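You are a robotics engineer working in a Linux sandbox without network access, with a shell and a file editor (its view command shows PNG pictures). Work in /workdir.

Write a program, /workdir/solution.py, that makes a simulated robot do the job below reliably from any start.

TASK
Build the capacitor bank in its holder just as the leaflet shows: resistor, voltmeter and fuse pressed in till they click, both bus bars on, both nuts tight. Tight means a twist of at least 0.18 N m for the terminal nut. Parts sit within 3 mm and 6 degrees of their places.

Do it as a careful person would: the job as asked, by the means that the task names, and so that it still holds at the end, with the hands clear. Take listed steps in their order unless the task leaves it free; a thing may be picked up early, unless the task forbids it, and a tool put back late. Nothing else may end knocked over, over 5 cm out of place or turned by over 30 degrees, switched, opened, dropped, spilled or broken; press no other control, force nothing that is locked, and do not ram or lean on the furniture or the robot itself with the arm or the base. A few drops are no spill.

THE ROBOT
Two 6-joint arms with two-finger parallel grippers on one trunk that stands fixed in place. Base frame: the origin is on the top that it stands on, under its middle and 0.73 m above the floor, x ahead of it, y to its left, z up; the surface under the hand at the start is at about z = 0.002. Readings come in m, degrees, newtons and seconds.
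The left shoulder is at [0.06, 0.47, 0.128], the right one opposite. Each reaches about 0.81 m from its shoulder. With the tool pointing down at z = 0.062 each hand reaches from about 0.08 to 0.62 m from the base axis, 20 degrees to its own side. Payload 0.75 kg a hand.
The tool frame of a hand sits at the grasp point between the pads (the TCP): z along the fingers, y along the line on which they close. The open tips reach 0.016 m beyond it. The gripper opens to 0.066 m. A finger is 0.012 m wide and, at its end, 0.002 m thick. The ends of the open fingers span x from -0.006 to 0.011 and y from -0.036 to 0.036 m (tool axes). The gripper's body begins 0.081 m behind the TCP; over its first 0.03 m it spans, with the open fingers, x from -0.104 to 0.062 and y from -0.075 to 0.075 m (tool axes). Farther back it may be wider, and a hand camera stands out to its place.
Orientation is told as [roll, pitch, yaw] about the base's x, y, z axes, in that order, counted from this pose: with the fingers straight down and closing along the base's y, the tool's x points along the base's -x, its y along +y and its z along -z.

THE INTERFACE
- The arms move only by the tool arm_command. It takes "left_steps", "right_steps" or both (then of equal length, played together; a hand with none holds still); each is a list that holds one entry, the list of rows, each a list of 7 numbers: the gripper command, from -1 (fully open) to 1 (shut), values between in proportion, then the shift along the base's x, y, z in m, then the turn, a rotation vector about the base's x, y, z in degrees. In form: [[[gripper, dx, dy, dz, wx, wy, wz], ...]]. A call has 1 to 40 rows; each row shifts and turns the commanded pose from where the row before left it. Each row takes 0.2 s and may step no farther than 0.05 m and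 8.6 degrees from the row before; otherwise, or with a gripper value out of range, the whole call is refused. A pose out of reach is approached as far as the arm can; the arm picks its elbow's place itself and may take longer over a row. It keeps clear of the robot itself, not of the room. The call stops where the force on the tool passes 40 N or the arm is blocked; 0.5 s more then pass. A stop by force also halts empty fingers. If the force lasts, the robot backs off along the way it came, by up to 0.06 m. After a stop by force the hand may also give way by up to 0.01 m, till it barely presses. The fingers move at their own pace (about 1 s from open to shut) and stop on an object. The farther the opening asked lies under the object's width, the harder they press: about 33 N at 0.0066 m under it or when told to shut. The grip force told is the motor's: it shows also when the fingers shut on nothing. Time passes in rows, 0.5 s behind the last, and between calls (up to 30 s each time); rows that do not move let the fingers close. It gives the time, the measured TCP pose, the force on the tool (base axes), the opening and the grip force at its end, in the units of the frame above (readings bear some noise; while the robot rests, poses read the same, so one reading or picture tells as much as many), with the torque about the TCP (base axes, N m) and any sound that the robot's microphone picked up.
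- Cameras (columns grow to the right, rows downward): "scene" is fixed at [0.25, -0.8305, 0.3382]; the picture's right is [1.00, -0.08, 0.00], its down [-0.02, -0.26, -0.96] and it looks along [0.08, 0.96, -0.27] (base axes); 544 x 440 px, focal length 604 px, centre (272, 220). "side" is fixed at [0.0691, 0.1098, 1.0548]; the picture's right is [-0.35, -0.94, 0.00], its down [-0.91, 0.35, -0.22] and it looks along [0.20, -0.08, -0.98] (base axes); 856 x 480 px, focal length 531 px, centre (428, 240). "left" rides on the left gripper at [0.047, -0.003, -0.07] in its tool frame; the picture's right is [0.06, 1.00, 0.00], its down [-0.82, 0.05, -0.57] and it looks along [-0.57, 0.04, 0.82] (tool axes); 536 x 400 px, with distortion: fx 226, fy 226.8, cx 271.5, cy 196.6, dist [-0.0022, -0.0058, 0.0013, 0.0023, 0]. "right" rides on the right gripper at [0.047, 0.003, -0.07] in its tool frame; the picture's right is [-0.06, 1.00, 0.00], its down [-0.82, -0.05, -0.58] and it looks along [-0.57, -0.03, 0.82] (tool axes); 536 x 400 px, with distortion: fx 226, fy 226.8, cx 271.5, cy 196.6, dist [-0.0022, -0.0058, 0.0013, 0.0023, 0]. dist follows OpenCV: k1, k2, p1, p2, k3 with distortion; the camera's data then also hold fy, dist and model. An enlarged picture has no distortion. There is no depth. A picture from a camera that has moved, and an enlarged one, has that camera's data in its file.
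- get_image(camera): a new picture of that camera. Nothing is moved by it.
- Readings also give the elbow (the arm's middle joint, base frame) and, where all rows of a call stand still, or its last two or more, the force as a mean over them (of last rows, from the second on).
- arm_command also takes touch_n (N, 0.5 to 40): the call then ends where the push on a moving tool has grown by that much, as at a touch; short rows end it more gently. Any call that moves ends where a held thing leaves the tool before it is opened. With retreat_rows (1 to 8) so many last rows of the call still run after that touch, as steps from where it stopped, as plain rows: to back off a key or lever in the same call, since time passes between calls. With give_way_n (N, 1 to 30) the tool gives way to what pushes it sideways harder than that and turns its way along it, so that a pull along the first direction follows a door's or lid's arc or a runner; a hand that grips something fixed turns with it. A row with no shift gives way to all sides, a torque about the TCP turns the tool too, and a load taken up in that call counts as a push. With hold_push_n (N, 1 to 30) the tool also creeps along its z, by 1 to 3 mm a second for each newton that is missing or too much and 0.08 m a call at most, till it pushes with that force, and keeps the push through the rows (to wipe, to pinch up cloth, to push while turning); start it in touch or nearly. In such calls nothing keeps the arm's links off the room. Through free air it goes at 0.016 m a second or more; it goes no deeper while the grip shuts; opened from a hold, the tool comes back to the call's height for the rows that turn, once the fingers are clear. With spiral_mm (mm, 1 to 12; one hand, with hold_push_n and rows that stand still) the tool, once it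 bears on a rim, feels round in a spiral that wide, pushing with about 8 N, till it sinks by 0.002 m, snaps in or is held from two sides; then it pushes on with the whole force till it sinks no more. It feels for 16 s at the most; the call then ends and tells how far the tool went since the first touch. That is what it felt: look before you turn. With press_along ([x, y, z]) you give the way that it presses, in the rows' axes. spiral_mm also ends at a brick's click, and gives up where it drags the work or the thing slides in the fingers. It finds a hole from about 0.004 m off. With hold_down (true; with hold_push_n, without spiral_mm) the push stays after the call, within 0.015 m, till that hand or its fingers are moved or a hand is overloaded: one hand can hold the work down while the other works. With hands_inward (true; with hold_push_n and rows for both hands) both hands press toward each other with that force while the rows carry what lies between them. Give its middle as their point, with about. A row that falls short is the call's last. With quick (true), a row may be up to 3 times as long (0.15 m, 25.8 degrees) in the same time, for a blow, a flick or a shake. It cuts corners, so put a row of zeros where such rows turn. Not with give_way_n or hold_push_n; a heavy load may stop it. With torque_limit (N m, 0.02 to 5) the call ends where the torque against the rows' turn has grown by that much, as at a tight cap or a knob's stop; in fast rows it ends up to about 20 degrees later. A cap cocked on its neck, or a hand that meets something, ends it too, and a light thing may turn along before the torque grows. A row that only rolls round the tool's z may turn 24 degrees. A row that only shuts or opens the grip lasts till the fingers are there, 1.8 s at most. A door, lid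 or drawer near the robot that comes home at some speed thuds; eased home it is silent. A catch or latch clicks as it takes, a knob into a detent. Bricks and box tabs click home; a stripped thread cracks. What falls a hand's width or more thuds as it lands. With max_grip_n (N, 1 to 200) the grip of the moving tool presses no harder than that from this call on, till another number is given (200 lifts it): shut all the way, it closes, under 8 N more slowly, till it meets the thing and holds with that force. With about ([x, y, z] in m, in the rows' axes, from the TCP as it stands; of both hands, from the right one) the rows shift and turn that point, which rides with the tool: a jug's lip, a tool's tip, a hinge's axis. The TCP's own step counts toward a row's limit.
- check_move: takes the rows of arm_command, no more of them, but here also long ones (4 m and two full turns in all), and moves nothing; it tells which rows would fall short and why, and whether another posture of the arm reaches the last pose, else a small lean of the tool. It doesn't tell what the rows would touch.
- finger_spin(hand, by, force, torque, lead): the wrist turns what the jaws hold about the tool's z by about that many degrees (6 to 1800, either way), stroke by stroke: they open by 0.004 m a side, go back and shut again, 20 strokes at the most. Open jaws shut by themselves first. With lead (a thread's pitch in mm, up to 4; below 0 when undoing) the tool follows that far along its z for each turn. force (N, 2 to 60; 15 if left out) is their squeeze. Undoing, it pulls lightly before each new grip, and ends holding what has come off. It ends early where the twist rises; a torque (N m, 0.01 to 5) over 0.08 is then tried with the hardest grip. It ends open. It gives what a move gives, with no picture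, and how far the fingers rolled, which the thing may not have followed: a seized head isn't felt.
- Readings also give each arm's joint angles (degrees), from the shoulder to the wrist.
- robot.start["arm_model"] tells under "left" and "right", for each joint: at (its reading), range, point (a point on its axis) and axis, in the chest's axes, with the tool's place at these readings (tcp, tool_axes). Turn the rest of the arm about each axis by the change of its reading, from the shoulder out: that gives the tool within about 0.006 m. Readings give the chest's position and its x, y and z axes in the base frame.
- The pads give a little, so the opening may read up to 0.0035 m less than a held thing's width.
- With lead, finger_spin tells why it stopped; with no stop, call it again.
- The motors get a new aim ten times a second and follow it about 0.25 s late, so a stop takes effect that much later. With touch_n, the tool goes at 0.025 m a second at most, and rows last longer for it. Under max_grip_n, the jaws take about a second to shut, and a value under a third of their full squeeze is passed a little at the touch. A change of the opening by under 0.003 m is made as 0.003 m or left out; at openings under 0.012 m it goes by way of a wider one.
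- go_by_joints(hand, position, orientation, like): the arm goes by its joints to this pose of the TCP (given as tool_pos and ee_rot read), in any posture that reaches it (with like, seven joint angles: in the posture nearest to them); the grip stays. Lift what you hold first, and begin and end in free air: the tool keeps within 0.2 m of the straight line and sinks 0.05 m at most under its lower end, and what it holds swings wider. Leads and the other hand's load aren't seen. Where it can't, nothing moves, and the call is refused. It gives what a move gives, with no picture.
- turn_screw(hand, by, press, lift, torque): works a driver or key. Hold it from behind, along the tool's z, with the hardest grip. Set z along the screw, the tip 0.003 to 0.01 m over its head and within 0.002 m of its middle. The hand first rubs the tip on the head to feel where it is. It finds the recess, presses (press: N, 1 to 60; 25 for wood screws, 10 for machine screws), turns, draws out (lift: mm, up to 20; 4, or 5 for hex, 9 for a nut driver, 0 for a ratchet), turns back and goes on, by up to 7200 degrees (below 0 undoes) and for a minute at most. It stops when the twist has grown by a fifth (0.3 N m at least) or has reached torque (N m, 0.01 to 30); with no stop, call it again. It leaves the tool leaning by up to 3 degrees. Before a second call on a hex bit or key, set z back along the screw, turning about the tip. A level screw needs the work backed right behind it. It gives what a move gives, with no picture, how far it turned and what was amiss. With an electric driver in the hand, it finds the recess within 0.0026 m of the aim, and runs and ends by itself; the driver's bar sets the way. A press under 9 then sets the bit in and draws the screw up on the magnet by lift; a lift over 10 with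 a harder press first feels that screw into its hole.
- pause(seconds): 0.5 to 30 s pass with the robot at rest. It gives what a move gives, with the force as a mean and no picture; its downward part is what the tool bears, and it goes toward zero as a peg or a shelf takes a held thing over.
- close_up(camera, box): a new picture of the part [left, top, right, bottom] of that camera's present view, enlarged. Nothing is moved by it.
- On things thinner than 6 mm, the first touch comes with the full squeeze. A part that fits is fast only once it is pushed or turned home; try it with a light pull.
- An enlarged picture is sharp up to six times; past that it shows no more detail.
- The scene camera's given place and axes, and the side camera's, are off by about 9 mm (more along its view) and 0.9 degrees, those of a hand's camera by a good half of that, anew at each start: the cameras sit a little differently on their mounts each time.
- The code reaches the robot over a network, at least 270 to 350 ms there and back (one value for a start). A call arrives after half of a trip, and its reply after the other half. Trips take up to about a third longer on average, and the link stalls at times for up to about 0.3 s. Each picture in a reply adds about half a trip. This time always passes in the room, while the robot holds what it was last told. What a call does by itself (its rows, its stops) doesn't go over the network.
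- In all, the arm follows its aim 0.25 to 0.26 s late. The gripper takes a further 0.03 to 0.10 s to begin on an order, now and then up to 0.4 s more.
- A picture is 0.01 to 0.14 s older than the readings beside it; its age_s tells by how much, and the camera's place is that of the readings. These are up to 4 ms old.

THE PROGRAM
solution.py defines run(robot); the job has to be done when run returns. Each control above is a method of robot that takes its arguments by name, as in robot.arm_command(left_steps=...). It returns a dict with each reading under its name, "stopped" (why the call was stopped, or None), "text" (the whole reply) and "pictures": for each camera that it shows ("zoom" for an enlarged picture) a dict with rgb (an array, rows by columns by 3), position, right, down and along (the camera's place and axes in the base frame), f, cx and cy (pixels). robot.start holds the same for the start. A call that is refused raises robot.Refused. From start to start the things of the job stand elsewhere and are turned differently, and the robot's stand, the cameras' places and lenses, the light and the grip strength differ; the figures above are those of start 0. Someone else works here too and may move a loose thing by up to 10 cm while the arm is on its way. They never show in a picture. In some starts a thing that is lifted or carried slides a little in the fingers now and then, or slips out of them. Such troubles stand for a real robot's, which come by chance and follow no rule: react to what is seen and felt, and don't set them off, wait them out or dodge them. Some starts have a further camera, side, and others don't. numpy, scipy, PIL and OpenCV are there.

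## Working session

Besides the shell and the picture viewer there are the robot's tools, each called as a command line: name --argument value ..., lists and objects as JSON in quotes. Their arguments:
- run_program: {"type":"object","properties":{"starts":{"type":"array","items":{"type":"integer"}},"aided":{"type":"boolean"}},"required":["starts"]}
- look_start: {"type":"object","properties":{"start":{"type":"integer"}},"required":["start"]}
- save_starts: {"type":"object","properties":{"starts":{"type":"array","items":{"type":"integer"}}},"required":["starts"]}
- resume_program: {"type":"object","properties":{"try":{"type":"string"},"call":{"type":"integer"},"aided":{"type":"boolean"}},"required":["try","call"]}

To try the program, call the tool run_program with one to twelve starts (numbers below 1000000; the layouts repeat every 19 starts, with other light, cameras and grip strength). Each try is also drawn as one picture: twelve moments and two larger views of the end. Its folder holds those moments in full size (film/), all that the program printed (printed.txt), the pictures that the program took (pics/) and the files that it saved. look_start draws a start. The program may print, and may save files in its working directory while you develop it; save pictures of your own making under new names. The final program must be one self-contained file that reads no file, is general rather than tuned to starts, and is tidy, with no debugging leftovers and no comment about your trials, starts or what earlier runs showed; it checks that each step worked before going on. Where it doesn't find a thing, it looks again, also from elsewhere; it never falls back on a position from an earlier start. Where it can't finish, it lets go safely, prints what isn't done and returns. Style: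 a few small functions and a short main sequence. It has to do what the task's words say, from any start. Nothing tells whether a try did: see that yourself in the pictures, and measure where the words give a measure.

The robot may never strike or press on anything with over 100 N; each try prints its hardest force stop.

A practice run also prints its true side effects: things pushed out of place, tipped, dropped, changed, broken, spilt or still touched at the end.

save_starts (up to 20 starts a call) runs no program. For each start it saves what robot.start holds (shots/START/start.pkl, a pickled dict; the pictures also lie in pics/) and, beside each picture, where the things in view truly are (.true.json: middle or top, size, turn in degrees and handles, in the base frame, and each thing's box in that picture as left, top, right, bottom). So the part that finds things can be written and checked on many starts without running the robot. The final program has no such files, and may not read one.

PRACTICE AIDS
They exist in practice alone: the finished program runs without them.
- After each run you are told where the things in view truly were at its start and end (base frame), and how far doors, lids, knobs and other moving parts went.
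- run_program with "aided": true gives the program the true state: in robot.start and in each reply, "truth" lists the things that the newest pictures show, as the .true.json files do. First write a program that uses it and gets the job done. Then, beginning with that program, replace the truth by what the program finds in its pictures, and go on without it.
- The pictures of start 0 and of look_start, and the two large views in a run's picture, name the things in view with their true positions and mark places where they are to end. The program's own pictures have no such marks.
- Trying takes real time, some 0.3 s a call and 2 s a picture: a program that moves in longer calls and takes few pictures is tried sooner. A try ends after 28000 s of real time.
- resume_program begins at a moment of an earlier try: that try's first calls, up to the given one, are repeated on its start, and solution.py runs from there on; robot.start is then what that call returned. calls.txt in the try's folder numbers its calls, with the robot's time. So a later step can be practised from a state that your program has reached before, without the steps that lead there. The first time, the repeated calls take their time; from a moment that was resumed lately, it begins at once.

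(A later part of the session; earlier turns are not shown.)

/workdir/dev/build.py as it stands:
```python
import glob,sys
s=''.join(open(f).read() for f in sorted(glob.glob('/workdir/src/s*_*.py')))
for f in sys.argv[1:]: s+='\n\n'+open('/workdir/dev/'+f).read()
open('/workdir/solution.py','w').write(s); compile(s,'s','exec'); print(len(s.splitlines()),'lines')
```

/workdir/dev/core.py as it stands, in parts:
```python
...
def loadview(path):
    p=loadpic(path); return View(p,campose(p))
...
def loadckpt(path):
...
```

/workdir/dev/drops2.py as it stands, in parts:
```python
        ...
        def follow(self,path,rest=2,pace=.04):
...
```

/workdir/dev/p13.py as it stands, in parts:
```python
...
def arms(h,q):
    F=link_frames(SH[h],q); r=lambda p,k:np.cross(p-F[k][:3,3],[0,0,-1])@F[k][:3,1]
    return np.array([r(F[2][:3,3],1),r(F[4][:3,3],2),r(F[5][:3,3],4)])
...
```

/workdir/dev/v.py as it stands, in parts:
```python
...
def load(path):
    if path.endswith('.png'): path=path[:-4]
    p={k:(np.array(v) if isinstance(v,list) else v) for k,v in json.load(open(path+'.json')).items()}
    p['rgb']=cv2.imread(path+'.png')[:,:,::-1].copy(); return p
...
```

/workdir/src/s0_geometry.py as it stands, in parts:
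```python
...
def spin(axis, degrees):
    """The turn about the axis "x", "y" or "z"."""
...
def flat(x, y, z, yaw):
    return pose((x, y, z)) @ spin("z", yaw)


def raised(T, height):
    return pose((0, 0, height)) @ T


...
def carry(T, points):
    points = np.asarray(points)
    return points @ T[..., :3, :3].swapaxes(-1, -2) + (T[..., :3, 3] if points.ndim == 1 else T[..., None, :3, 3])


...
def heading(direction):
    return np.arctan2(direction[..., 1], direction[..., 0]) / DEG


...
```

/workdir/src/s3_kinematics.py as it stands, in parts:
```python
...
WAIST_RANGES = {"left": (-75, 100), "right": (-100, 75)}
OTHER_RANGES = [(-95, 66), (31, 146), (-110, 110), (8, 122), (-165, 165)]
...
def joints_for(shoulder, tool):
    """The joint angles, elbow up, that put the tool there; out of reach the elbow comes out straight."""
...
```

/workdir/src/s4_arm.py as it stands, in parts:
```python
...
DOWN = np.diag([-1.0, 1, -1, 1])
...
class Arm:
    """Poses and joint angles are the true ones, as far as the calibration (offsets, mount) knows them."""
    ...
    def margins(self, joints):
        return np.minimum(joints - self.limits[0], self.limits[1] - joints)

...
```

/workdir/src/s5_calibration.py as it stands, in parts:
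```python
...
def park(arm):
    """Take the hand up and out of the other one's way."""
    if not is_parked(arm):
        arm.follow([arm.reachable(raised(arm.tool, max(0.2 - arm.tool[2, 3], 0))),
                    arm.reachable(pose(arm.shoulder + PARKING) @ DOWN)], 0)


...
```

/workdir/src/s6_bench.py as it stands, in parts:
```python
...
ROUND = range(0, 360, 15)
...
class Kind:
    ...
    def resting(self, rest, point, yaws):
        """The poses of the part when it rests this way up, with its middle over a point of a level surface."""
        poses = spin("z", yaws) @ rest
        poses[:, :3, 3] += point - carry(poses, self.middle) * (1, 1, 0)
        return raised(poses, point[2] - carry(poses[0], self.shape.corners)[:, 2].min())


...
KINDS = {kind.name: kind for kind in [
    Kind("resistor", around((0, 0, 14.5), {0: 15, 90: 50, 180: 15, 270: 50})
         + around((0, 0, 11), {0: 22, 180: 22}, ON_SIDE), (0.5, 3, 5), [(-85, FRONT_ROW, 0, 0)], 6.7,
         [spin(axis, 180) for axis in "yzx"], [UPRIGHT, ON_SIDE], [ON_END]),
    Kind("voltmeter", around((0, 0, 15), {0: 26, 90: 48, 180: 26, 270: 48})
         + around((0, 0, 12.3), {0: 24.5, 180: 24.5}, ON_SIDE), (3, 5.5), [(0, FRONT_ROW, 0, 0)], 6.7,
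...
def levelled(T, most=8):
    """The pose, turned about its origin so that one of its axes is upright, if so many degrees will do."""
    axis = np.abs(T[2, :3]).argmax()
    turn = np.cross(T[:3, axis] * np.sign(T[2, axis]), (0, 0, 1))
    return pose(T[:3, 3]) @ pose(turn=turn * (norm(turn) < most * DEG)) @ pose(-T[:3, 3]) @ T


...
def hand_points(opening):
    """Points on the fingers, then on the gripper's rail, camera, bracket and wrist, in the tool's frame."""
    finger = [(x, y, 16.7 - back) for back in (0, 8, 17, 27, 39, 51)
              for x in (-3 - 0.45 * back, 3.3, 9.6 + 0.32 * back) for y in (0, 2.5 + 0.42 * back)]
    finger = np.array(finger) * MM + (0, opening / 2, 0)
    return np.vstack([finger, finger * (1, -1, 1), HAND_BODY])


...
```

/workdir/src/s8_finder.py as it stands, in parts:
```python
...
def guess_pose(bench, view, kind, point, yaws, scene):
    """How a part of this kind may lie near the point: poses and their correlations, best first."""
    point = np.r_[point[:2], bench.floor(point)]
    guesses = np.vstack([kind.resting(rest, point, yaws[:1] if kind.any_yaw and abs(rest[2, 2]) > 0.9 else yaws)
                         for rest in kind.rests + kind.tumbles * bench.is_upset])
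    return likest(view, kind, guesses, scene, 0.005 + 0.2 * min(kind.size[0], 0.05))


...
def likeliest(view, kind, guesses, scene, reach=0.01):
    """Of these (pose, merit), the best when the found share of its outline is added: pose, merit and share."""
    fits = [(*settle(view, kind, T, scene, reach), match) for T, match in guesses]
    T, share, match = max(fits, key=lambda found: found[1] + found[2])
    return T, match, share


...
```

View /workdir/pics/a.png

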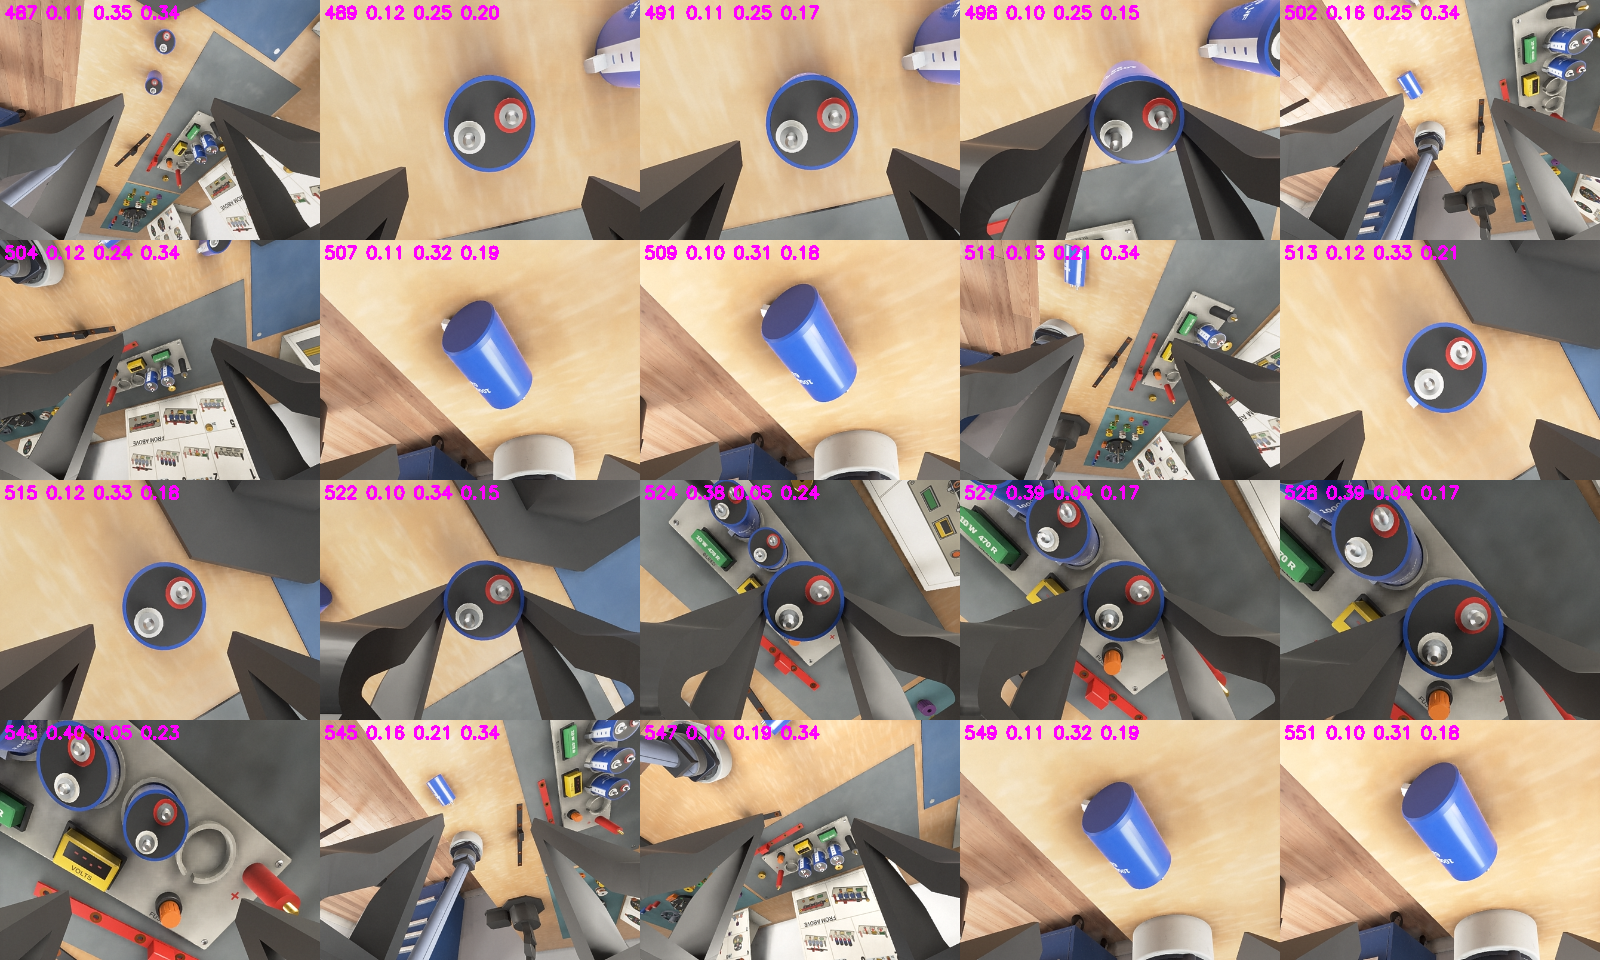

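```bash
cd /workdir/dev; OMP_NUM_THREADS=1 python3 - <<'EOF'
from core import *
b=loadckpt('/workdir/runs/041_start352/ckpt/'+sorted(os.listdir('/workdir/runs/041_start352/ckpt'),key=lambda s:int(s[:-4]))[1]); b.parts=[]
k=KINDS['can']; arm=b.arms[0]
v=loadview('/workdir/runs/042_start409/pics/549_zoom')
best=None
for T,m in guess_pose(b,v,k,np.array([.026,.171,0]),np.array(ROUND),[])[:3]: pass
b.is_upset=True
g=guess_pose(b,v,k,np.array([.03,.171,0]),np.array(ROUND),[])[:6]
T,m,s=likeliest(v,k,g,[],.024); print(T[:3,:3],carry(T,k.middle),m,s)
T=k.resting(levelled(T),(.026,.171,.001),[0])[0]
tools=T@k.grasps; ok=tools[:,2,2]<-.48; sl=np.abs(tools[:,2,1])
j=joints_for(arm.shoulder,raised(tools,.025)); mg=arm.margins(j)
for s in np.unique(sl.round(2)):
    c=np.flatnonzero(ok&(abs(sl-s)<.006))
    if len(c):
        i=c[mg[c].min(1).argmax()]; print(s,j[i],mg[i].min(),carry(tools[i],hand_points(.056))[:,2].min()*1000)
print(arm.limits)
st=pickle.load(open(glob.glob('/workdir/shots/*/start.pkl')[0],'rb')); print(st['arm_model']['left']['range'])
EOF
cd ../runs; for s in 402 404 410 411; do echo $s; cat 042_start$s/printed.txt; done; head -5 042_start410/calls.txt; ls 042_start410
```

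```text
[[ 0.    1.    0.03]
 [-0.04  0.03 -1.  ]
 [-1.    0.    0.04]] [0.02 0.17 0.03] 0.86163145 0.8682634730538922
0.0 [-92.93  40.55  83.86  -4.55 115.44  -4.33] -17.14065293776727 -17.644677645735424
0.26 [ -85.46   -5.34  134.27  -22.37   43.68 -163.3 ] -9.670278470426155 4.439658160227192
0.5 [ -74.26   -5.59  142.11  -53.31   42.17 -131.06] 1.5245913265781468 -2.6260606738030545
0.71 [ -66.68    6.03  133.8   -53.8    61.86 -126.64] 9.106404088188683 -6.910883551591522
0.87 [-61.25  15.94 130.85 -61.09  73.43  62.3 ] 14.535274903625385 -9.899650830688264
[[ -75.79  -95.09   31.36 -108.4     7.32 -167.33]
 [  99.21   65.91  146.36  111.6   121.32  162.67]]
[[-175.0, 175.0], [-104.0, 70.0], [0.0, 0.0], [2.0, 178.0], [-175.0, 175.0], [-105.0, 126.0], [-175.0, 175.0]]
402
trying again: the red bar does not go into its place
The capacitor bank is built.
404
trying again: the fuse has turned in the fingers
The capacitor bank is built.
410
trying again: something is in the hand's way
The capacitor bank is built.
411
trying again: something is in the hand's way
The capacitor bank is built.
1 3.9 s arm_command
2 6.6 s arm_command
3 10.4 s arm_command
4 10.8 s close_up
5 13.4 s arm_command
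calls.txt
film
film.png
pics
printed.txt
solution.py
```

```bash
cd /workdir; cat > dev/t_reach.py <<'EOF'
np.set_printoptions(precision=1,suppress=True,linewidth=200)
def run(robot):
    arms=[Arm(robot,n) for n in('left','right')]
    for a in arms: park(a)
    WAIST_RANGES.update(left=(-125,100),right=(-100,125)); OTHER_RANGES[1]=(31,172)
    for a in arms:
        s=np.sign(a.shoulder[1])
        for x,y,z,lean,roll in [(.2,.25,.16,0,0),(.1,.2,.14,0,0),(.03,.2,.14,0,0),(.03,.2,.1,0,90),(.03,.17,.1,20,0),(-.02,.2,.1,0,0),(.03,.15,.1,30,0),(.06,.25,.12,0,0),(.06,.3,.1,0,0),(.06,.33,.1,0,0),(.06,.35,.1,-15,0),(.06,.35,.08,-30,0),(.2,.3,.16,0,0)]:
            p=np.array([x,s*y,z]); T=flat(*p,heading(p-a.shoulder))@spin('y',-lean)@spin('z',roll)@DOWN
            j=joints_for(a.shoulder,T)
            try: a.follow([j],pace=.02)
            except Trouble as e: print('TROUBLE',e)
            extra=[l for l in a.reply['text'].splitlines() if not l.strip().startswith(('t:','left_','right_','chest','truth'))]
            print(a.name,(x,y,z,lean,roll),j,a.joints-j,np.array(a.reply[a.name+'_contact_force']),' / '.join(extra)[:260])
        park(a)
EOF
python3 dev/build.py t_reach.py
```

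```text
1745 lines
```

run_program --starts '[355]' --aided true

```text
start 355: the program ran to its end; ended at 52 s after 30 calls; force stops 0; side effects: none; picture: runs/043_start355/film.png
truly, at the start (base frame, m): can capacitor middle [0.329, 0.283, 0.037], turned 116.0 degrees; can capacitor middle [0.288, 0.357, 0.037], turned -16.0 degrees; can capacitor middle [0.413, 0.35, 0.037], turned 173.0 degrees; can capacitor middle [0.416, 0.274, 0.037], turned 92.0 degrees; red bus bar middle [0.257, -0.067, 0.016], turned -83.0 degrees; black bus bar middle [0.165, 0.226, 0.014], turned 98.0 degrees; terminal nut middle [0.142, 0.061, 0.009], turned -85.0 degrees; terminal nut middle [0.459, -0.197, 0.011], turned -97.0 degrees; voltmeter middle [0.098, -0.133, 0.012], turned -80.0 degrees; bleed resistor middle [0.196, 0.021, 0.009], turned 75.0 degrees; fuse cartridge middle [0.485, -0.09, 0.011], turned 141.0 degrees; thrust collar middle [0.335, -0.32, 0.007], turned -90.0 degrees; thumb nut middle [0.405, -0.32, 0.011], turned -90.0 degrees; brass spacer middle [0.265, -0.32, 0.015], turned -90.0 degrees; leaflet middle [0.624, 0.038, 0.133], turned -91.0 degrees; green stator coil middle [0.335, -0.385, 0.013], turned -40.0 degrees
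truly, at the end (base frame, m): can capacitor middle [0.329, 0.283, 0.037], turned 116.0 degrees; can capacitor middle [0.288, 0.357, 0.037], turned -16.0 degrees; can capacitor middle [0.413, 0.35, 0.037], turned 173.0 degrees; can capacitor middle [0.416, 0.274, 0.037], turned 92.0 degrees; red bus bar middle [0.257, -0.067, 0.016], turned -83.0 degrees; black bus bar middle [0.165, 0.226, 0.014], turned 98.0 degrees; terminal nut middle [0.142, 0.061, 0.009], turned -85.0 degrees; terminal nut middle [0.459, -0.197, 0.011], turned -97.0 degrees; voltmeter middle [0.098, -0.133, 0.012], turned -80.0 degrees; bleed resistor middle [0.196, 0.021, 0.009], turned 75.0 degrees; fuse cartridge middle [0.485, -0.09, 0.011], turned 141.0 degrees; white stator coil middle [0.335, -0.455, 0.013], turned 160.0 degrees; yellow stator coil middle [0.265, -0.455, 0.013], turned -90.0 degrees; green stator coil middle [0.335, -0.385, 0.013], turned -40.0 degrees; white stator coil middle [0.405, -0.455, 0.013], turned 10.0 degrees; green stator coil middle [0.265, -0.385, 0.013], turned 110.0 degrees
 0.2, 0.1, 0, 0) [106.5  -8.8 125.4   0.   63.5   0. ] [-29.7  -5.5  -3.5  -0.    8.9   0.1] [-0.2 -1.7  1.7] right hand out of reach, approached as far as the arm can: row 1 (row 1: the arm would meet the robot's body; short by 0.02 m and 4.0 degrees) / right joints allow a turn about the tool's z of: [170.0, -10.0]
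right (0.03, 0.15, 0.1, 30, 0) [ 95.3 -17.4 139.5  -0.   27.9   0. ] [-18.6   3.1 -17.6  -0.   44.4   0.1] [-0.6 -1.   2.7] right hand out of reach, approached as far as the arm can: row 1 (row 1: the arm would meet the robot's body; short by 0.018 m and 5.0 degrees) / right joints allow a turn about the tool's z of: [170.0, -10.0]
right (0.06, 0.25, 0.12, 0, 0) [ 89.9 -22.6 133.8   0.   68.8  -0. ] [-13.2   8.2 -11.9  -0.    3.5   0.1] [0.7 0.  1.9] right hand out of reach, approached as far as the arm can: row 1 (row 1: the arm would meet the robot's body; short by 0.018 m and 3.0 degrees) / right joints allow a turn about the tool's z of: [170.0, -10.0]
right (0.06, 0.3, 0.1, 0, 0) [ 89.9 -31.8 144.3   0.   67.5  -0. ] [-13.2  17.4 -22.4  -0.    4.9   0.1] [-0.2 -1.2  2.1] right hand out of reach, approached as far as the arm can: row 1 (row 1: the arm would meet the robot's body; short by 0.018 m and 2.0 degrees) / right joints allow a turn about the tool's z of: [170.0, -10.0]
right (0.06, 0.33, 0.1, 0, 0) [ 89.9 -39.2 148.4   0.   70.8   0. ] [-13.2  24.9 -26.5  -0.    1.5   0.1] [ 0.1 -1.2  1.4] right hand out of reach, approached as far as the arm can: row 1 (row 1: the arm would meet the robot's body; short by 0.02 m and 2.0 degrees) / right joints allow a turn about the tool's z of: [170.0, -10.0]
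right (0.06, 0.35, 0.1, -15, 0) [ 89.9 -30.7 145.1   0.   80.6   0. ] [-13.1  16.4 -23.1  -0.   -8.4   0.1] [-0.6 -0.8  2. ] right hand out of reach, approached as far as the arm can: row 1 (row 1: the arm would meet the robot's body; short by 0.021 m and 2.0 degrees) / right joints allow a turn about the tool's z of: [170.0, -10.0]
right (0.06, 0.35, 0.08, -30, 0) [ 89.9 -15.  142.   -0.   83.   -0. ] [-13.1   0.8 -20.1   0.  -10.7   0.1] [-0.8 -1.1  1.7] right hand out of reach, approached as far as the arm can: row 1 (row 1: the arm would meet the robot's body; short by 0.022 m and 4.0 degrees) / right joints allow a turn about the tool's z of: [170.0, -10.0]
right (0.2, 0.3, 0.16, 0, 0) [ 50.5 -25.  127.6   0.   77.4  -0. ] [ 0.1  0.4  0.1 -0.  -0.1 -0.2] [ 3.9  6.1 -0.1] right joints allow a turn about the tool's z of: [170.0, -170.0]
```

save_starts --starts '[409]'

```text
shots/409: start.pkl, pics/000_scene.true.json, pics/000_right.true.json, pics/000_left.true.json, pics/000_side.true.json
```

```bash
cd /workdir; cp bak/solution_042.py solution.py; cut -c1-230 runs/043_start355/printed.txt
```

```text
left (0.2, 0.25, 0.16, 0, 0) [-57.5 -17.  121.    0.   75.9  -0. ] [ 0.1 -0.   0.7  0.  -0.7 -0. ] [ 4.9 -6.3  2.3] left joints allow a turn about the tool's z of: [170.0, -170.0]
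left (0.1, 0.2, 0.14, 0, 0) [-81.5 -13.5 121.8   0.   71.7  -0. ] [ 4.7 -1.  -0.2  0.2  0.7 -0.4] [ 0.2 -0.4  4. ] left hand out of reach, approached as far as the arm can: row 5 (row 5: the arm would meet the robot's body; short 
left (0.03, 0.2, 0.14, 0, 0) [-96.3 -13.8 122.1   0.   71.7   0. ] [19.5 -0.7 -0.4  0.2  0.6 -0.4] [ 1.  -0.1  4.4] left hand out of reach, approached as far as the arm can: row 1 (row 1: the arm would meet the robot's body; short
left (0.03, 0.2, 0.1, 0, 90) [-96.3 -10.7 127.3   0.   63.4 -90. ] [19.4 -3.9 -5.5  0.2  8.9 89.5] [ 0.4 -0.3  4.1] left hand out of reach, approached as far as the arm can: row 1 (row 1: the arm would meet the robot's body; short
left (0.03, 0.17, 0.1, 20, 0) [-95.7 -16.8 135.7  -0.   41.1  -0. ] [ 18.8   2.3 -14.    0.2  31.2  -0.5] [ 0.  -0.3  3.6] left hand out of reach, approached as far as the arm can: row 1 (row 1: the arm would meet the robot's body
left (-0.02, 0.2, 0.1, 0, 0) [-106.5   -8.8  125.4    0.    63.5   -0. ] [29.6 -5.7 -3.6  0.2  8.9 -0.4] [-0.6 -0.5  4.1] left hand out of reach, approached as far as the arm can: row 1 (row 1: the arm would meet the robot's body;
left (0.03, 0.15, 0.1, 30, 0) [-95.3 -17.4 139.5   0.   27.9  -0. ] [ 18.4   2.9 -17.7   0.2  44.4  -0.4] [0.6 0.  3. ] left hand out of reach, approached as far as the arm can: row 1 (row 1: the arm would meet the robot's body; s
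left (0.06, 0.25, 0.12, 0, 0) [-89.9 -22.6 133.8   0.   68.8   0. ] [ 13.    8.  -11.9   0.3   3.5  -0.5] [-0.2 -0.2  3.3] left hand out of reach, approached as far as the arm can: row 1 (row 1: the arm would meet the robot's body
left (0.06, 0.3, 0.1, 0, 0) [-89.9 -31.8 144.3   0.   67.5   0. ] [ 13.   17.3 -22.5   0.3   4.8  -0.4] [0.4 0.7 3.3] left hand out of reach, approached as far as the arm can: row 1 (row 1: the arm would meet the robot's body; sho
left (0.06, 0.33, 0.1, 0, 0) [-89.9 -39.2 148.4   0.   70.8  -0. ] [ 13.   24.7 -26.5   0.3   1.4  -0.4] [0.6 1.4 3.3] left hand out of reach, approached as far as the arm can: row 1 (row 1: the arm would meet the robot's body; sh
left (0.06, 0.35, 0.1, -15, 0) [-89.9 -30.7 145.1  -0.   80.6  -0. ] [ 13.   16.2 -23.2   0.3  -8.3  -0.4] [ 1.1 -0.5  2.9] left hand out of reach, approached as far as the arm can: row 1 (row 1: the arm would meet the robot's bod
left (0.06, 0.35, 0.08, -30, 0) [-89.9 -15.  142.    0.   83.    0. ] [ 12.9   0.5 -20.1   0.3 -10.7  -0.5] [0.2 0.5 2.1] left hand out of reach, approached as far as the arm can: row 1 (row 1: the arm would meet the robot's body;
left (0.2, 0.3, 0.16, 0, 0) [-50.5 -25.  127.6   0.   77.4   0. ] [-0.1  0.3  0.1 -0.2 -0.1  0.4] [ 4.9 -7.2  2. ] left joints allow a turn about the tool's z of: [170.0, -170.0]
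right (0.2, 0.25, 0.16, 0, 0) [ 57.5 -17.  121.    0.   75.9   0. ] [ 0.4 -0.2  0.1 -0.1 -0.1  0.3] [4.4 4.7 3.2] right joints allow a turn about the tool's z of: [170.0, -170.0]
right (0.1, 0.2, 0.14, 0, 0) [ 81.5 -13.5 121.8   0.   71.7   0. ] [-4.8 -0.9 -0.  -0.   0.7  0.1] [-0.6  0.8  4.3] right hand out of reach, approached as far as the arm can: row 5 (row 5: the arm would meet the robot's body; shor
right (0.03, 0.2, 0.14, 0, 0) [ 96.3 -13.8 122.1   0.   71.7  -0. ] [-19.5  -0.6  -0.2  -0.    0.7   0.1] [ 0.6 -0.6  2.5] right hand out of reach, approached as far as the arm can: row 1 (row 1: the arm would meet the robot's bod
right (0.03, 0.2, 0.1, 0, 90) [ 96.3 -10.7 127.3   0.   63.4 -90. ] [-19.5  -3.7  -5.4  -0.    9.   90.1] [-0.7 -0.5  2.5] right hand out of reach, approached as far as the arm can: row 1 (row 1: the arm would meet the robot's bod
right (0.03, 0.17, 0.1, 20, 0) [ 95.7 -16.8 135.7   0.   41.1   0. ] [-18.9   2.4 -13.8  -0.   31.2   0. ] [-0.4 -0.7  3.2] right hand out of reach, approached as far as the arm can: row 1 (row 1: the arm would meet the robot's bo
right (-0.02, 0.2, 0.1, 0, 0) [106.5  -8.8 125.4   0.   63.5   0. ] [-29.7  -5.5  -3.5  -0.    8.9   0.1] [-0.2 -1.7  1.7] right hand out of reach, approached as far as the arm can: row 1 (row 1: the arm would meet the robot's bod
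right (0.03, 0.15, 0.1, 30, 0) [ 95.3 -17.4 139.5  -0.   27.9   0. ] [-18.6   3.1 -17.6  -0.   44.4   0.1] [-0.6 -1.   2.7] right hand out of reach, approached as far as the arm can: row 1 (row 1: the arm would meet the robot's bo
right (0.06, 0.25, 0.12, 0, 0) [ 89.9 -22.6 133.8   0.   68.8  -0. ] [-13.2   8.2 -11.9  -0.    3.5   0.1] [0.7 0.  1.9] right hand out of reach, approached as far as the arm can: row 1 (row 1: the arm would meet the robot's body;
right (0.06, 0.3, 0.1, 0, 0) [ 89.9 -31.8 144.3   0.   67.5  -0. ] [-13.2  17.4 -22.4  -0.    4.9   0.1] [-0.2 -1.2  2.1] right hand out of reach, approached as far as the arm can: row 1 (row 1: the arm would meet the robot's body
right (0.06, 0.33, 0.1, 0, 0) [ 89.9 -39.2 148.4   0.   70.8   0. ] [-13.2  24.9 -26.5  -0.    1.5   0.1] [ 0.1 -1.2  1.4] right hand out of reach, approached as far as the arm can: row 1 (row 1: the arm would meet the robot's bod
right (0.06, 0.35, 0.1, -15, 0) [ 89.9 -30.7 145.1   0.   80.6   0. ] [-13.1  16.4 -23.1  -0.   -8.4   0.1] [-0.6 -0.8  2. ] right hand out of reach, approached as far as the arm can: row 1 (row 1: the arm would meet the robot's b
right (0.06, 0.35, 0.08, -30, 0) [ 89.9 -15.  142.   -0.   83.   -0. ] [-13.1   0.8 -20.1   0.  -10.7   0.1] [-0.8 -1.1  1.7] right hand out of reach, approached as far as the arm can: row 1 (row 1: the arm would meet the robot's 
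right (0.2, 0.3, 0.16, 0, 0) [ 50.5 -25.  127.6   0.   77.4  -0. ] [ 0.1  0.4  0.1 -0.  -0.1 -0.2] [ 3.9  6.1 -0.1] right joints allow a turn about the tool's z of: [170.0, -170.0]
```

```bash
cd /workdir/dev; cat > inc.py <<'EOF'
import glob,json,sys,os
import numpy as np
d='/workdir/runs/'+sys.argv[1]
calls=[l.split() for l in open(d+'/calls.txt')]
pics=sorted(glob.glob(d+'/pics/*_zoom.json'),key=lambda f:int(os.path.basename(f).split('_')[0]))
cu=[i for i,c in enumerate(calls) if c[-1]=='close_up']
out=[]
for f,i,prev in zip(pics,cu,[0]+cu):
    j=json.load(open(f)); n=i-prev-1
    out.append(f"{os.path.basename(f).split('_')[0]}@{calls[i][0]}+{n}({j['position'][0]*100:.0f},{j['position'][1]*100:.0f},{j['position'][2]*100:.0f}){'W' if j['f']<300 else ''}")
print(' '.join(out[int(sys.argv[2]):]))
EOF
python3 inc.py 042_start410 42; echo; python3 inc.py 042_start411 42
```

```text
141@112+10(23,-5,13) 144@115+2(21,17,32)W 148@118+2(16,-29,34)W 150@120+1(30,-10,18) 152@122+1(30,-10,14) 160@129+6(29,-10,11) 162@131+1(30,-1,20) 165@134+2(31,-1,13) 166@135+0(31,-1,13)W 184@151+15(22,-18,35)W 186@153+1(16,-29,34)W 188@155+1(34,-29,19) 190@157+1(34,-29,15) 199@165+7(34,-28,12) 201@167+1(30,-9,21) 204@170+2(31,-8,13) 205@171+0(31,-8,13) 224@188+16(21,17,32)W 227@191+2(15,-29,34)W 229@193+1(25,-12,21) 231@195+1(25,-13,15) 238@201+5(24,-15,13) 240@203+1(26,-19,14) 254@216+12(29,-21,5) 257@219+2(20,17,32)W 260@222+2(15,-29,34)W 263@224+1(15,-11,20) 265@226+1(15,-11,16) 273@234+7(15,-11,13) 275@236+1(27,-15,21) 278@239+2(28,-15,15) 279@240+0(28,-15,15) 299@258+17(21,17,32)W 301@260+1(31,27,34)W 303@262+1(41,20,19) 305@264+1(40,20,17) 313@272+7(40,20,14) 315@274+1(39,8,23) 319@277+2(39,8,16) 320@278+0(39,8,16) 336@294+15(39,7,25) 338@296+1(31,27,34)W 341@298+1(43,19,20) 343@300+1(43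,20,17) 352@309+8(42,20,15) 354@311+1(38,-5,23) 357@314+2(38,-5,15) 358@315+0(38,-5,15) 372@328+12(28,-2,23) 374@330+1(21,17,32)W 376@332+1(33,35,17) 378@334+1(33,34,15) 386@341+6(33,32,12) 388@343+1(37,0,21) 391@346+2(38,-0,12) 392@347+0(38,-0,12)W 422@376+28(33,28,34)W 424@378+1(31,25,34)W 426@380+1(36,35,24) 429@382+1(21,17,32)W 431@384+1(34,26,20) 433@386+1(34,26,18) 439@392+5(34,24,15) 441@394+1(37,-8,24) 444@397+2(38,-8,17) 445@398+0(38,-8,17) 461@413+14(38,-8,17) 462@414+0(38,-8,17) 477@429+14(43,2,24) 479@431+1(21,17,32)W 483@434+2(16,-29,34)W 486@437+2(13,11,20) 488@439+1(11,10,17) 494@445+5(9,10,15) 496@447+1(24,-11,24) 508@459+11(25,-9,17) 511@461+1(21,17,32)W 514@464+2(16,-29,34)W 516@466+1(20,-9,20) 518@468+1(20,-8,17) 524@474+5(20,-9,14) 526@476+1(36,-16,23) 529@479+2(37,-16,16) 530@480+0(37,-16,16) 546@495+14(36,-15,24) 548@497+1(12,-20,32)W 551@500+2(26,14,19) 553@502+1(26,14,14)W 559@508+5(26,14,12)W 561@510+1(36,6,21)W 564@513+2(37,6,20)W 565@514+0(37,6,20) 586@534+19(27,1,26)W 589@537+2(16,-29,34)W 592@540+2(19,2,15) 594@542+1(20,-0,8) 602@549+6(18,-2,7) 604@551+1(39,-1,16) 607@554+2(38,-1,16) 608@555+0(38,-1,16)W 626@573+17(24,-2,25)W 629@576+2(49,-5,20) 632@578+1(50,-4,14) 644@590+11(50,-5,10) 646@592+1(36,-22,20) 649@595+2(36,-22,20) 650@596+0(36,-22,20) 732@675+78(41,-17,28) 734@677+1(16,-28,20) 736@679+1(15,-28,14) 745@687+7(15,-29,12) 747@689+1(23,3,21) 760@702+12(24,2,15) 763@705+2(29,1,19) 765@707+1(30,1,14) 772@714+6(30,1,11) 774@716+1(32,11,20) 777@719+2(32,11,19) 778@720+0(32,11,19) 875@814+93(34,19,29)

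139@109+2(14,16,34)W 141@111+1(25,6,20) 143@113+1(25,5,13) 151@120+6(24,3,12) 153@122+1(27,9,14) 170@137+14(28,12,6) 172@139+1(14,16,34)W 174@141+1(21,1,20) 176@143+1(20,1,14) 184@150+6(20,1,12) 186@152+1(30,16,21) 189@155+2(30,16,13) 190@156+0(30,16,13) 206@171+14(20,17,32)W 209@173+1(45,1,19) 211@175+1(46,1,15) 218@182+6(45,1,12) 221@184+1(30,9,20) 224@187+2(30,9,13) 225@188+0(30,9,13)W 247@208+19(20,-16,34)W 249@210+1(27,-11,20) 251@212+1(28,-12,14) 259@220+7(31,-14,12) 262@222+1(35,-18,15) 274@234+11(38,-21,6) 276@236+1(20,-16,34)W 279@238+1(23,-15,20) 281@240+1(24,-15,15) 288@247+6(24,-15,12) 290@249+1(28,0,21) 293@252+2(28,1,14) 294@253+0(28,1,14) 307@265+11(27,1,14) 308@266+0(27,1,14) 331@288+21(35,36,33)W 333@290+1(25,41,34)W 335@292+1(41,36,19) 337@294+1(41,36,17) 345@301+6(41,36,14)W 347@303+1(40,10,23)W 350@306+2(40,10,16)W 351@307+0(40,10,16) 371@326+18(41,17,23) 373@328+1(14,15,34)W 375@330+1(21,15,19) 377@332+1(21,15,17) 385@339+6(21,15,14) 387@341+1(36,18,23) 390@344+2(37,17,16) 391@345+0(37,17,16) 407@361+15(36,16,24) 410@363+1(25,41,34)W 412@365+1(41,38,19) 414@367+1(41,38,17) 421@374+6(41,38,15) 423@376+1(35,7,22) 426@379+2(35,6,16) 427@380+0(35,6,16) 447@399+18(34,5,24) 449@401+1(22,36,18) 451@403+1(22,36,16) 458@410+6(23,37,14)W 461@412+1(33,2,22)W 464@415+2(33,2,15)W 465@416+0(33,2,15) 474@425+8(29,4,23) 477@428+2(20,-16,34)W 479@430+1(36,-6,20) 481@432+1(36,-6,17) 494@444+11(31,-10,23) 496@446+1(20,-17,34)W 499@449+2(12,15,20) 501@451+1(13,14,15)W 508@458+6(11,14,13)W 511@460+1(35,9,21)W 514@463+2(36,9,21)W 515@464+0(36,9,21) 530@479+14(26,5,27)W 533@482+2(20,-14,20) 535@484+1(21,-13,15)W 543@491+6(21,-14,13)W 545@493+1(39,4,22)W 548@496+2(38,4,20)W 549@497+0(38,4,20) 561@509+11(23,0,25)W 563@511+1(43,-9,20) 566@513+1(43,-9,14) 572@519+5(43,-9,11) 574@521+1(37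,-12,20) 577@524+2(37,-12,19) 578@525+0(37,-12,19) 670@613+87(41,-6,28) 673@616+2(30,7,20) 675@618+1(30,6,14) 682@625+6(30,7,11) 684@627+1(31,18,19) 687@630+2(31,19,19) 688@631+0(31,19,19)W 791@730+98(28,11,27)
```

```bash
cd /workdir && cmp bak/solution_042.py solution.py && echo SAME && wc -l solution.py && python3 -m py_compile solution.py && echo COMPILES && grep -n -E "open\(|pickle|np\.load|imread|truth" solution.py | head
```

```text
SAME
1728 solution.py
COMPILES
```

```bash
cd /workdir && ls -d */042_start* 042_start* 2>/dev/null; for d in $(ls -d */042_start* 042_start* 2>/dev/null); do echo "== $d"; tail -n 12 $d/printed.txt; done
```

```text
runs/042_start400
runs/042_start401
runs/042_start402
runs/042_start403
runs/042_start404
runs/042_start405
runs/042_start406
runs/042_start407
runs/042_start408
runs/042_start409
runs/042_start410
runs/042_start411
== runs/042_start400
The capacitor bank is built.
== runs/042_start401
trying again: the resistor is not where it was
The capacitor bank is built.
== runs/042_start402
trying again: the red bar does not go into its place
The capacitor bank is built.
== runs/042_start403
The capacitor bank is built.
== runs/042_start404
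trying again: the fuse has turned in the fingers
The capacitor bank is built.
== runs/042_start405
trying again: the left hand was stopped on its way (stopped in row 5 (left hand): the held thing left the tool; the commanded pose is now the measured one)
trying again: the right hand was stopped on its way (stopped in row 4 (right hand): the held thing left the tool; the commanded pose is now the measured one)
The capacitor bank is built.
== runs/042_start406
The capacitor bank is built.
== runs/042_start407
The capacitor bank is built.
== runs/042_start408
The capacitor bank is built.
== runs/042_start409
trying again: the fuse is not where it was
trying again: the fuse is not where it was
trying again: the left hand was stopped on its way (stopped in row 5 (left hand): the held thing left the tool; the commanded pose is now the measured one)
Stopped, as no can is found within reach. Not fitted: can, black bar, red bar, nut, nut
== runs/042_start410
trying again: something is in the hand's way
The capacitor bank is built.
== runs/042_start411
trying again: something is in the hand's way
The capacitor bank is built.
```

```bash
cd /workdir && grep -n -i -E "torque|finger_spin|TIGHT" solution.py | head -30; ls runs/042_start410; grep -n -i "finger_spin" runs/042_start410/calls.txt | cut -c1-400
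```

```text
1533:    arm.roll(STROKE, 10, torque_limit=TWIST_SEATED)
1605:            arm.roll(STROKE, 10, torque_limit=TWIST_SEATED)
1607:    raise Trouble("the nut does not get tight")
calls.txt
film
film.png
pics
printed.txt
solution.py
```

```bash
cd /workdir && for s in 400 401 402 403 404 405 406 407 408 409 410 411; do echo "== $s"; grep -i "finger_spin" runs/042_start$s/calls.txt | cut -c1-260; done
```

```text
== 400
== 401
== 402
== 403
== 404
== 405
== 406
== 407
== 408
== 409
== 410
== 411
```

```bash
cd /workdir && grep -n "TWIST" solution.py; sed -n 1515,1612p solution.py; cmp runs/042_start410/solution.py solution.py && echo RUN_FILE_SAME
```

```text
1515:TWIST_SEATED, TWIST_ENOUGH, TWIST_SOUGHT = 0.12, 0.24, 0.29
1533:    arm.roll(STROKE, 10, torque_limit=TWIST_SEATED)
1587:        if twists[-1] >= TWIST_SOUGHT or norm(arm.tool[:2, 3] - start) > 2 * MM:
1600:            seated = least > TWIST_SEATED
1601:            proofs = proofs + (greatest > TWIST_ENOUGH) if seated else 0
1605:            arm.roll(STROKE, 10, torque_limit=TWIST_SEATED)
TWIST_SEATED, TWIST_ENOUGH, TWIST_SOUGHT = 0.12, 0.24, 0.29


def line_up(bench, move):
    """Hover over the place and look at the part and the holder; returns where the place is seen."""
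    arm, part = move.arm, move.part
    come_down(arm, move.goal @ inv(part.held), carry(part.held, part.kind.foot), part.kind.entry + 0.015)
    check_hold(move)
    slid = twist(part.held @ move.grasp)
    if norm(slid[3:]) > (4 if part.kind.name == "nut" else 20) * DEG:
        raise Trouble(f"the {part.kind.name} has turned in the fingers")
    view = arm.view(carry(move.goal, lattice((-0.07, -0.07, 0), (0.07, 0.07, 0), 1)))
    others = bench.scene(part)[1:] + [arm.fingers(), (part.kind.shape, arm.tool @ part.held)]
    return place_seen(bench, view, move.goal, others)


def has_caught(arm):
    """Give the nut its first turn, and try with a light pull whether the thread has taken it."""
    arm.roll(STROKE, 10, torque_limit=TWIST_SEATED)
    arm.relax()
    height = arm.tool[2, 3]
    for _ in range(2):
        arm.trim(raised(arm.tool, 0.004), TIPS)
    return arm.tool[2, 3] - height < 1.5 * MM


def press(move, goal):
    """Push the held part straight down into this place; returns whether it went in."""
    arm, kind = move.arm, move.part.kind
    target, points = goal @ inv(move.part.held), carry(move.part.held, kind.foot)
    if kind.name in CLICKING:
        return push(arm, target, points, 0.032, 0.005, 0.85 * kind.entry)
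    push(arm, target, points, 0.007, 0.005)
    height = arm.miss(target, points)[1]
    return height < kind.entry and has_caught(arm) if kind.name == "nut" else height < 0.004


def insert(bench, move):
    """Bring the gripped part into its place, a little turned or to one side if it catches; returns that place."""
    arm, part, kind = move.arm, move.part, move.part.kind
    below = raised(levelled(part.pose), move.goal[2, 3] - part.pose[2, 3])
    if bench.entered_place(part) == move.place and press(move, below):
        return below
    bring(bench, move)
    for nudge in [*spin("z", (0, 0, 5, -5) if kind.name == "can" else (0, 0)), *NUDGES]:
        goal = line_up(bench, move) @ nudge
        close_in(arm, goal @ inv(part.held), carry(part.held, kind.foot), kind.entry + 0.002, 0.8 * MM)
        if press(move, goal):
            return goal
    raise Trouble(f"the {kind.name} does not go into its place")


def grip_again(move, goal):
    """Let the nut go, roll the hand back and take the nut anew."""
    arm = move.arm
    arm.relax()
    arm.set_opening(move.width + 0.01)
    arm.roll(-STROKE, 22)
    yaw = heading((inv(goal) @ arm.tool @ inv(move.grasp))[:, 0])
    close_in(arm, goal @ spin("z", yaw) @ move.grasp, TIPS, 0.002, 2 * MM)
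    grip(move)


def wring(arm):
    """Turn on by degrees till the twist is reached or the fingers begin to slide off.

    Returns the least twist once the slack is taken up, and the greatest.
    """
    start, twists = arm.tool[:2, 3], []
    for _ in range(9):
        arm.roll(arm.joints[5] + 4, 2, rest=3)
        twists.append(arm.reply[arm.name + "_moment"][2])
        if twists[-1] >= TWIST_SOUGHT or norm(arm.tool[:2, 3] - start) > 2 * MM:
            break
    return min(twists[1:] or twists), max(twists)


def screw_on(move, goal):
    """Run the nut down its stud, stroke by stroke, till it has borne the twist in three grips."""
    arm, proofs, seated = move.arm, 0, False
    move.part.pose, move.part.held = goal, None
    for _ in range(25):
        grip_again(move, goal)
        if seated:
            least, greatest = wring(arm)
            seated = least > TWIST_SEATED
            proofs = proofs + (greatest > TWIST_ENOUGH) if seated else 0
            if proofs == 3:
                return arm.relax()
        else:
            arm.roll(STROKE, 10, torque_limit=TWIST_SEATED)
            seated = bool(arm.reply["stopped"])
    raise Trouble("the nut does not get tight")


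def seen_seated(bench, move):
    """The part as a look finds it, if it has gone all the way into its place."""
    kind = move.part.kind
RUN_FILE_SAME
```

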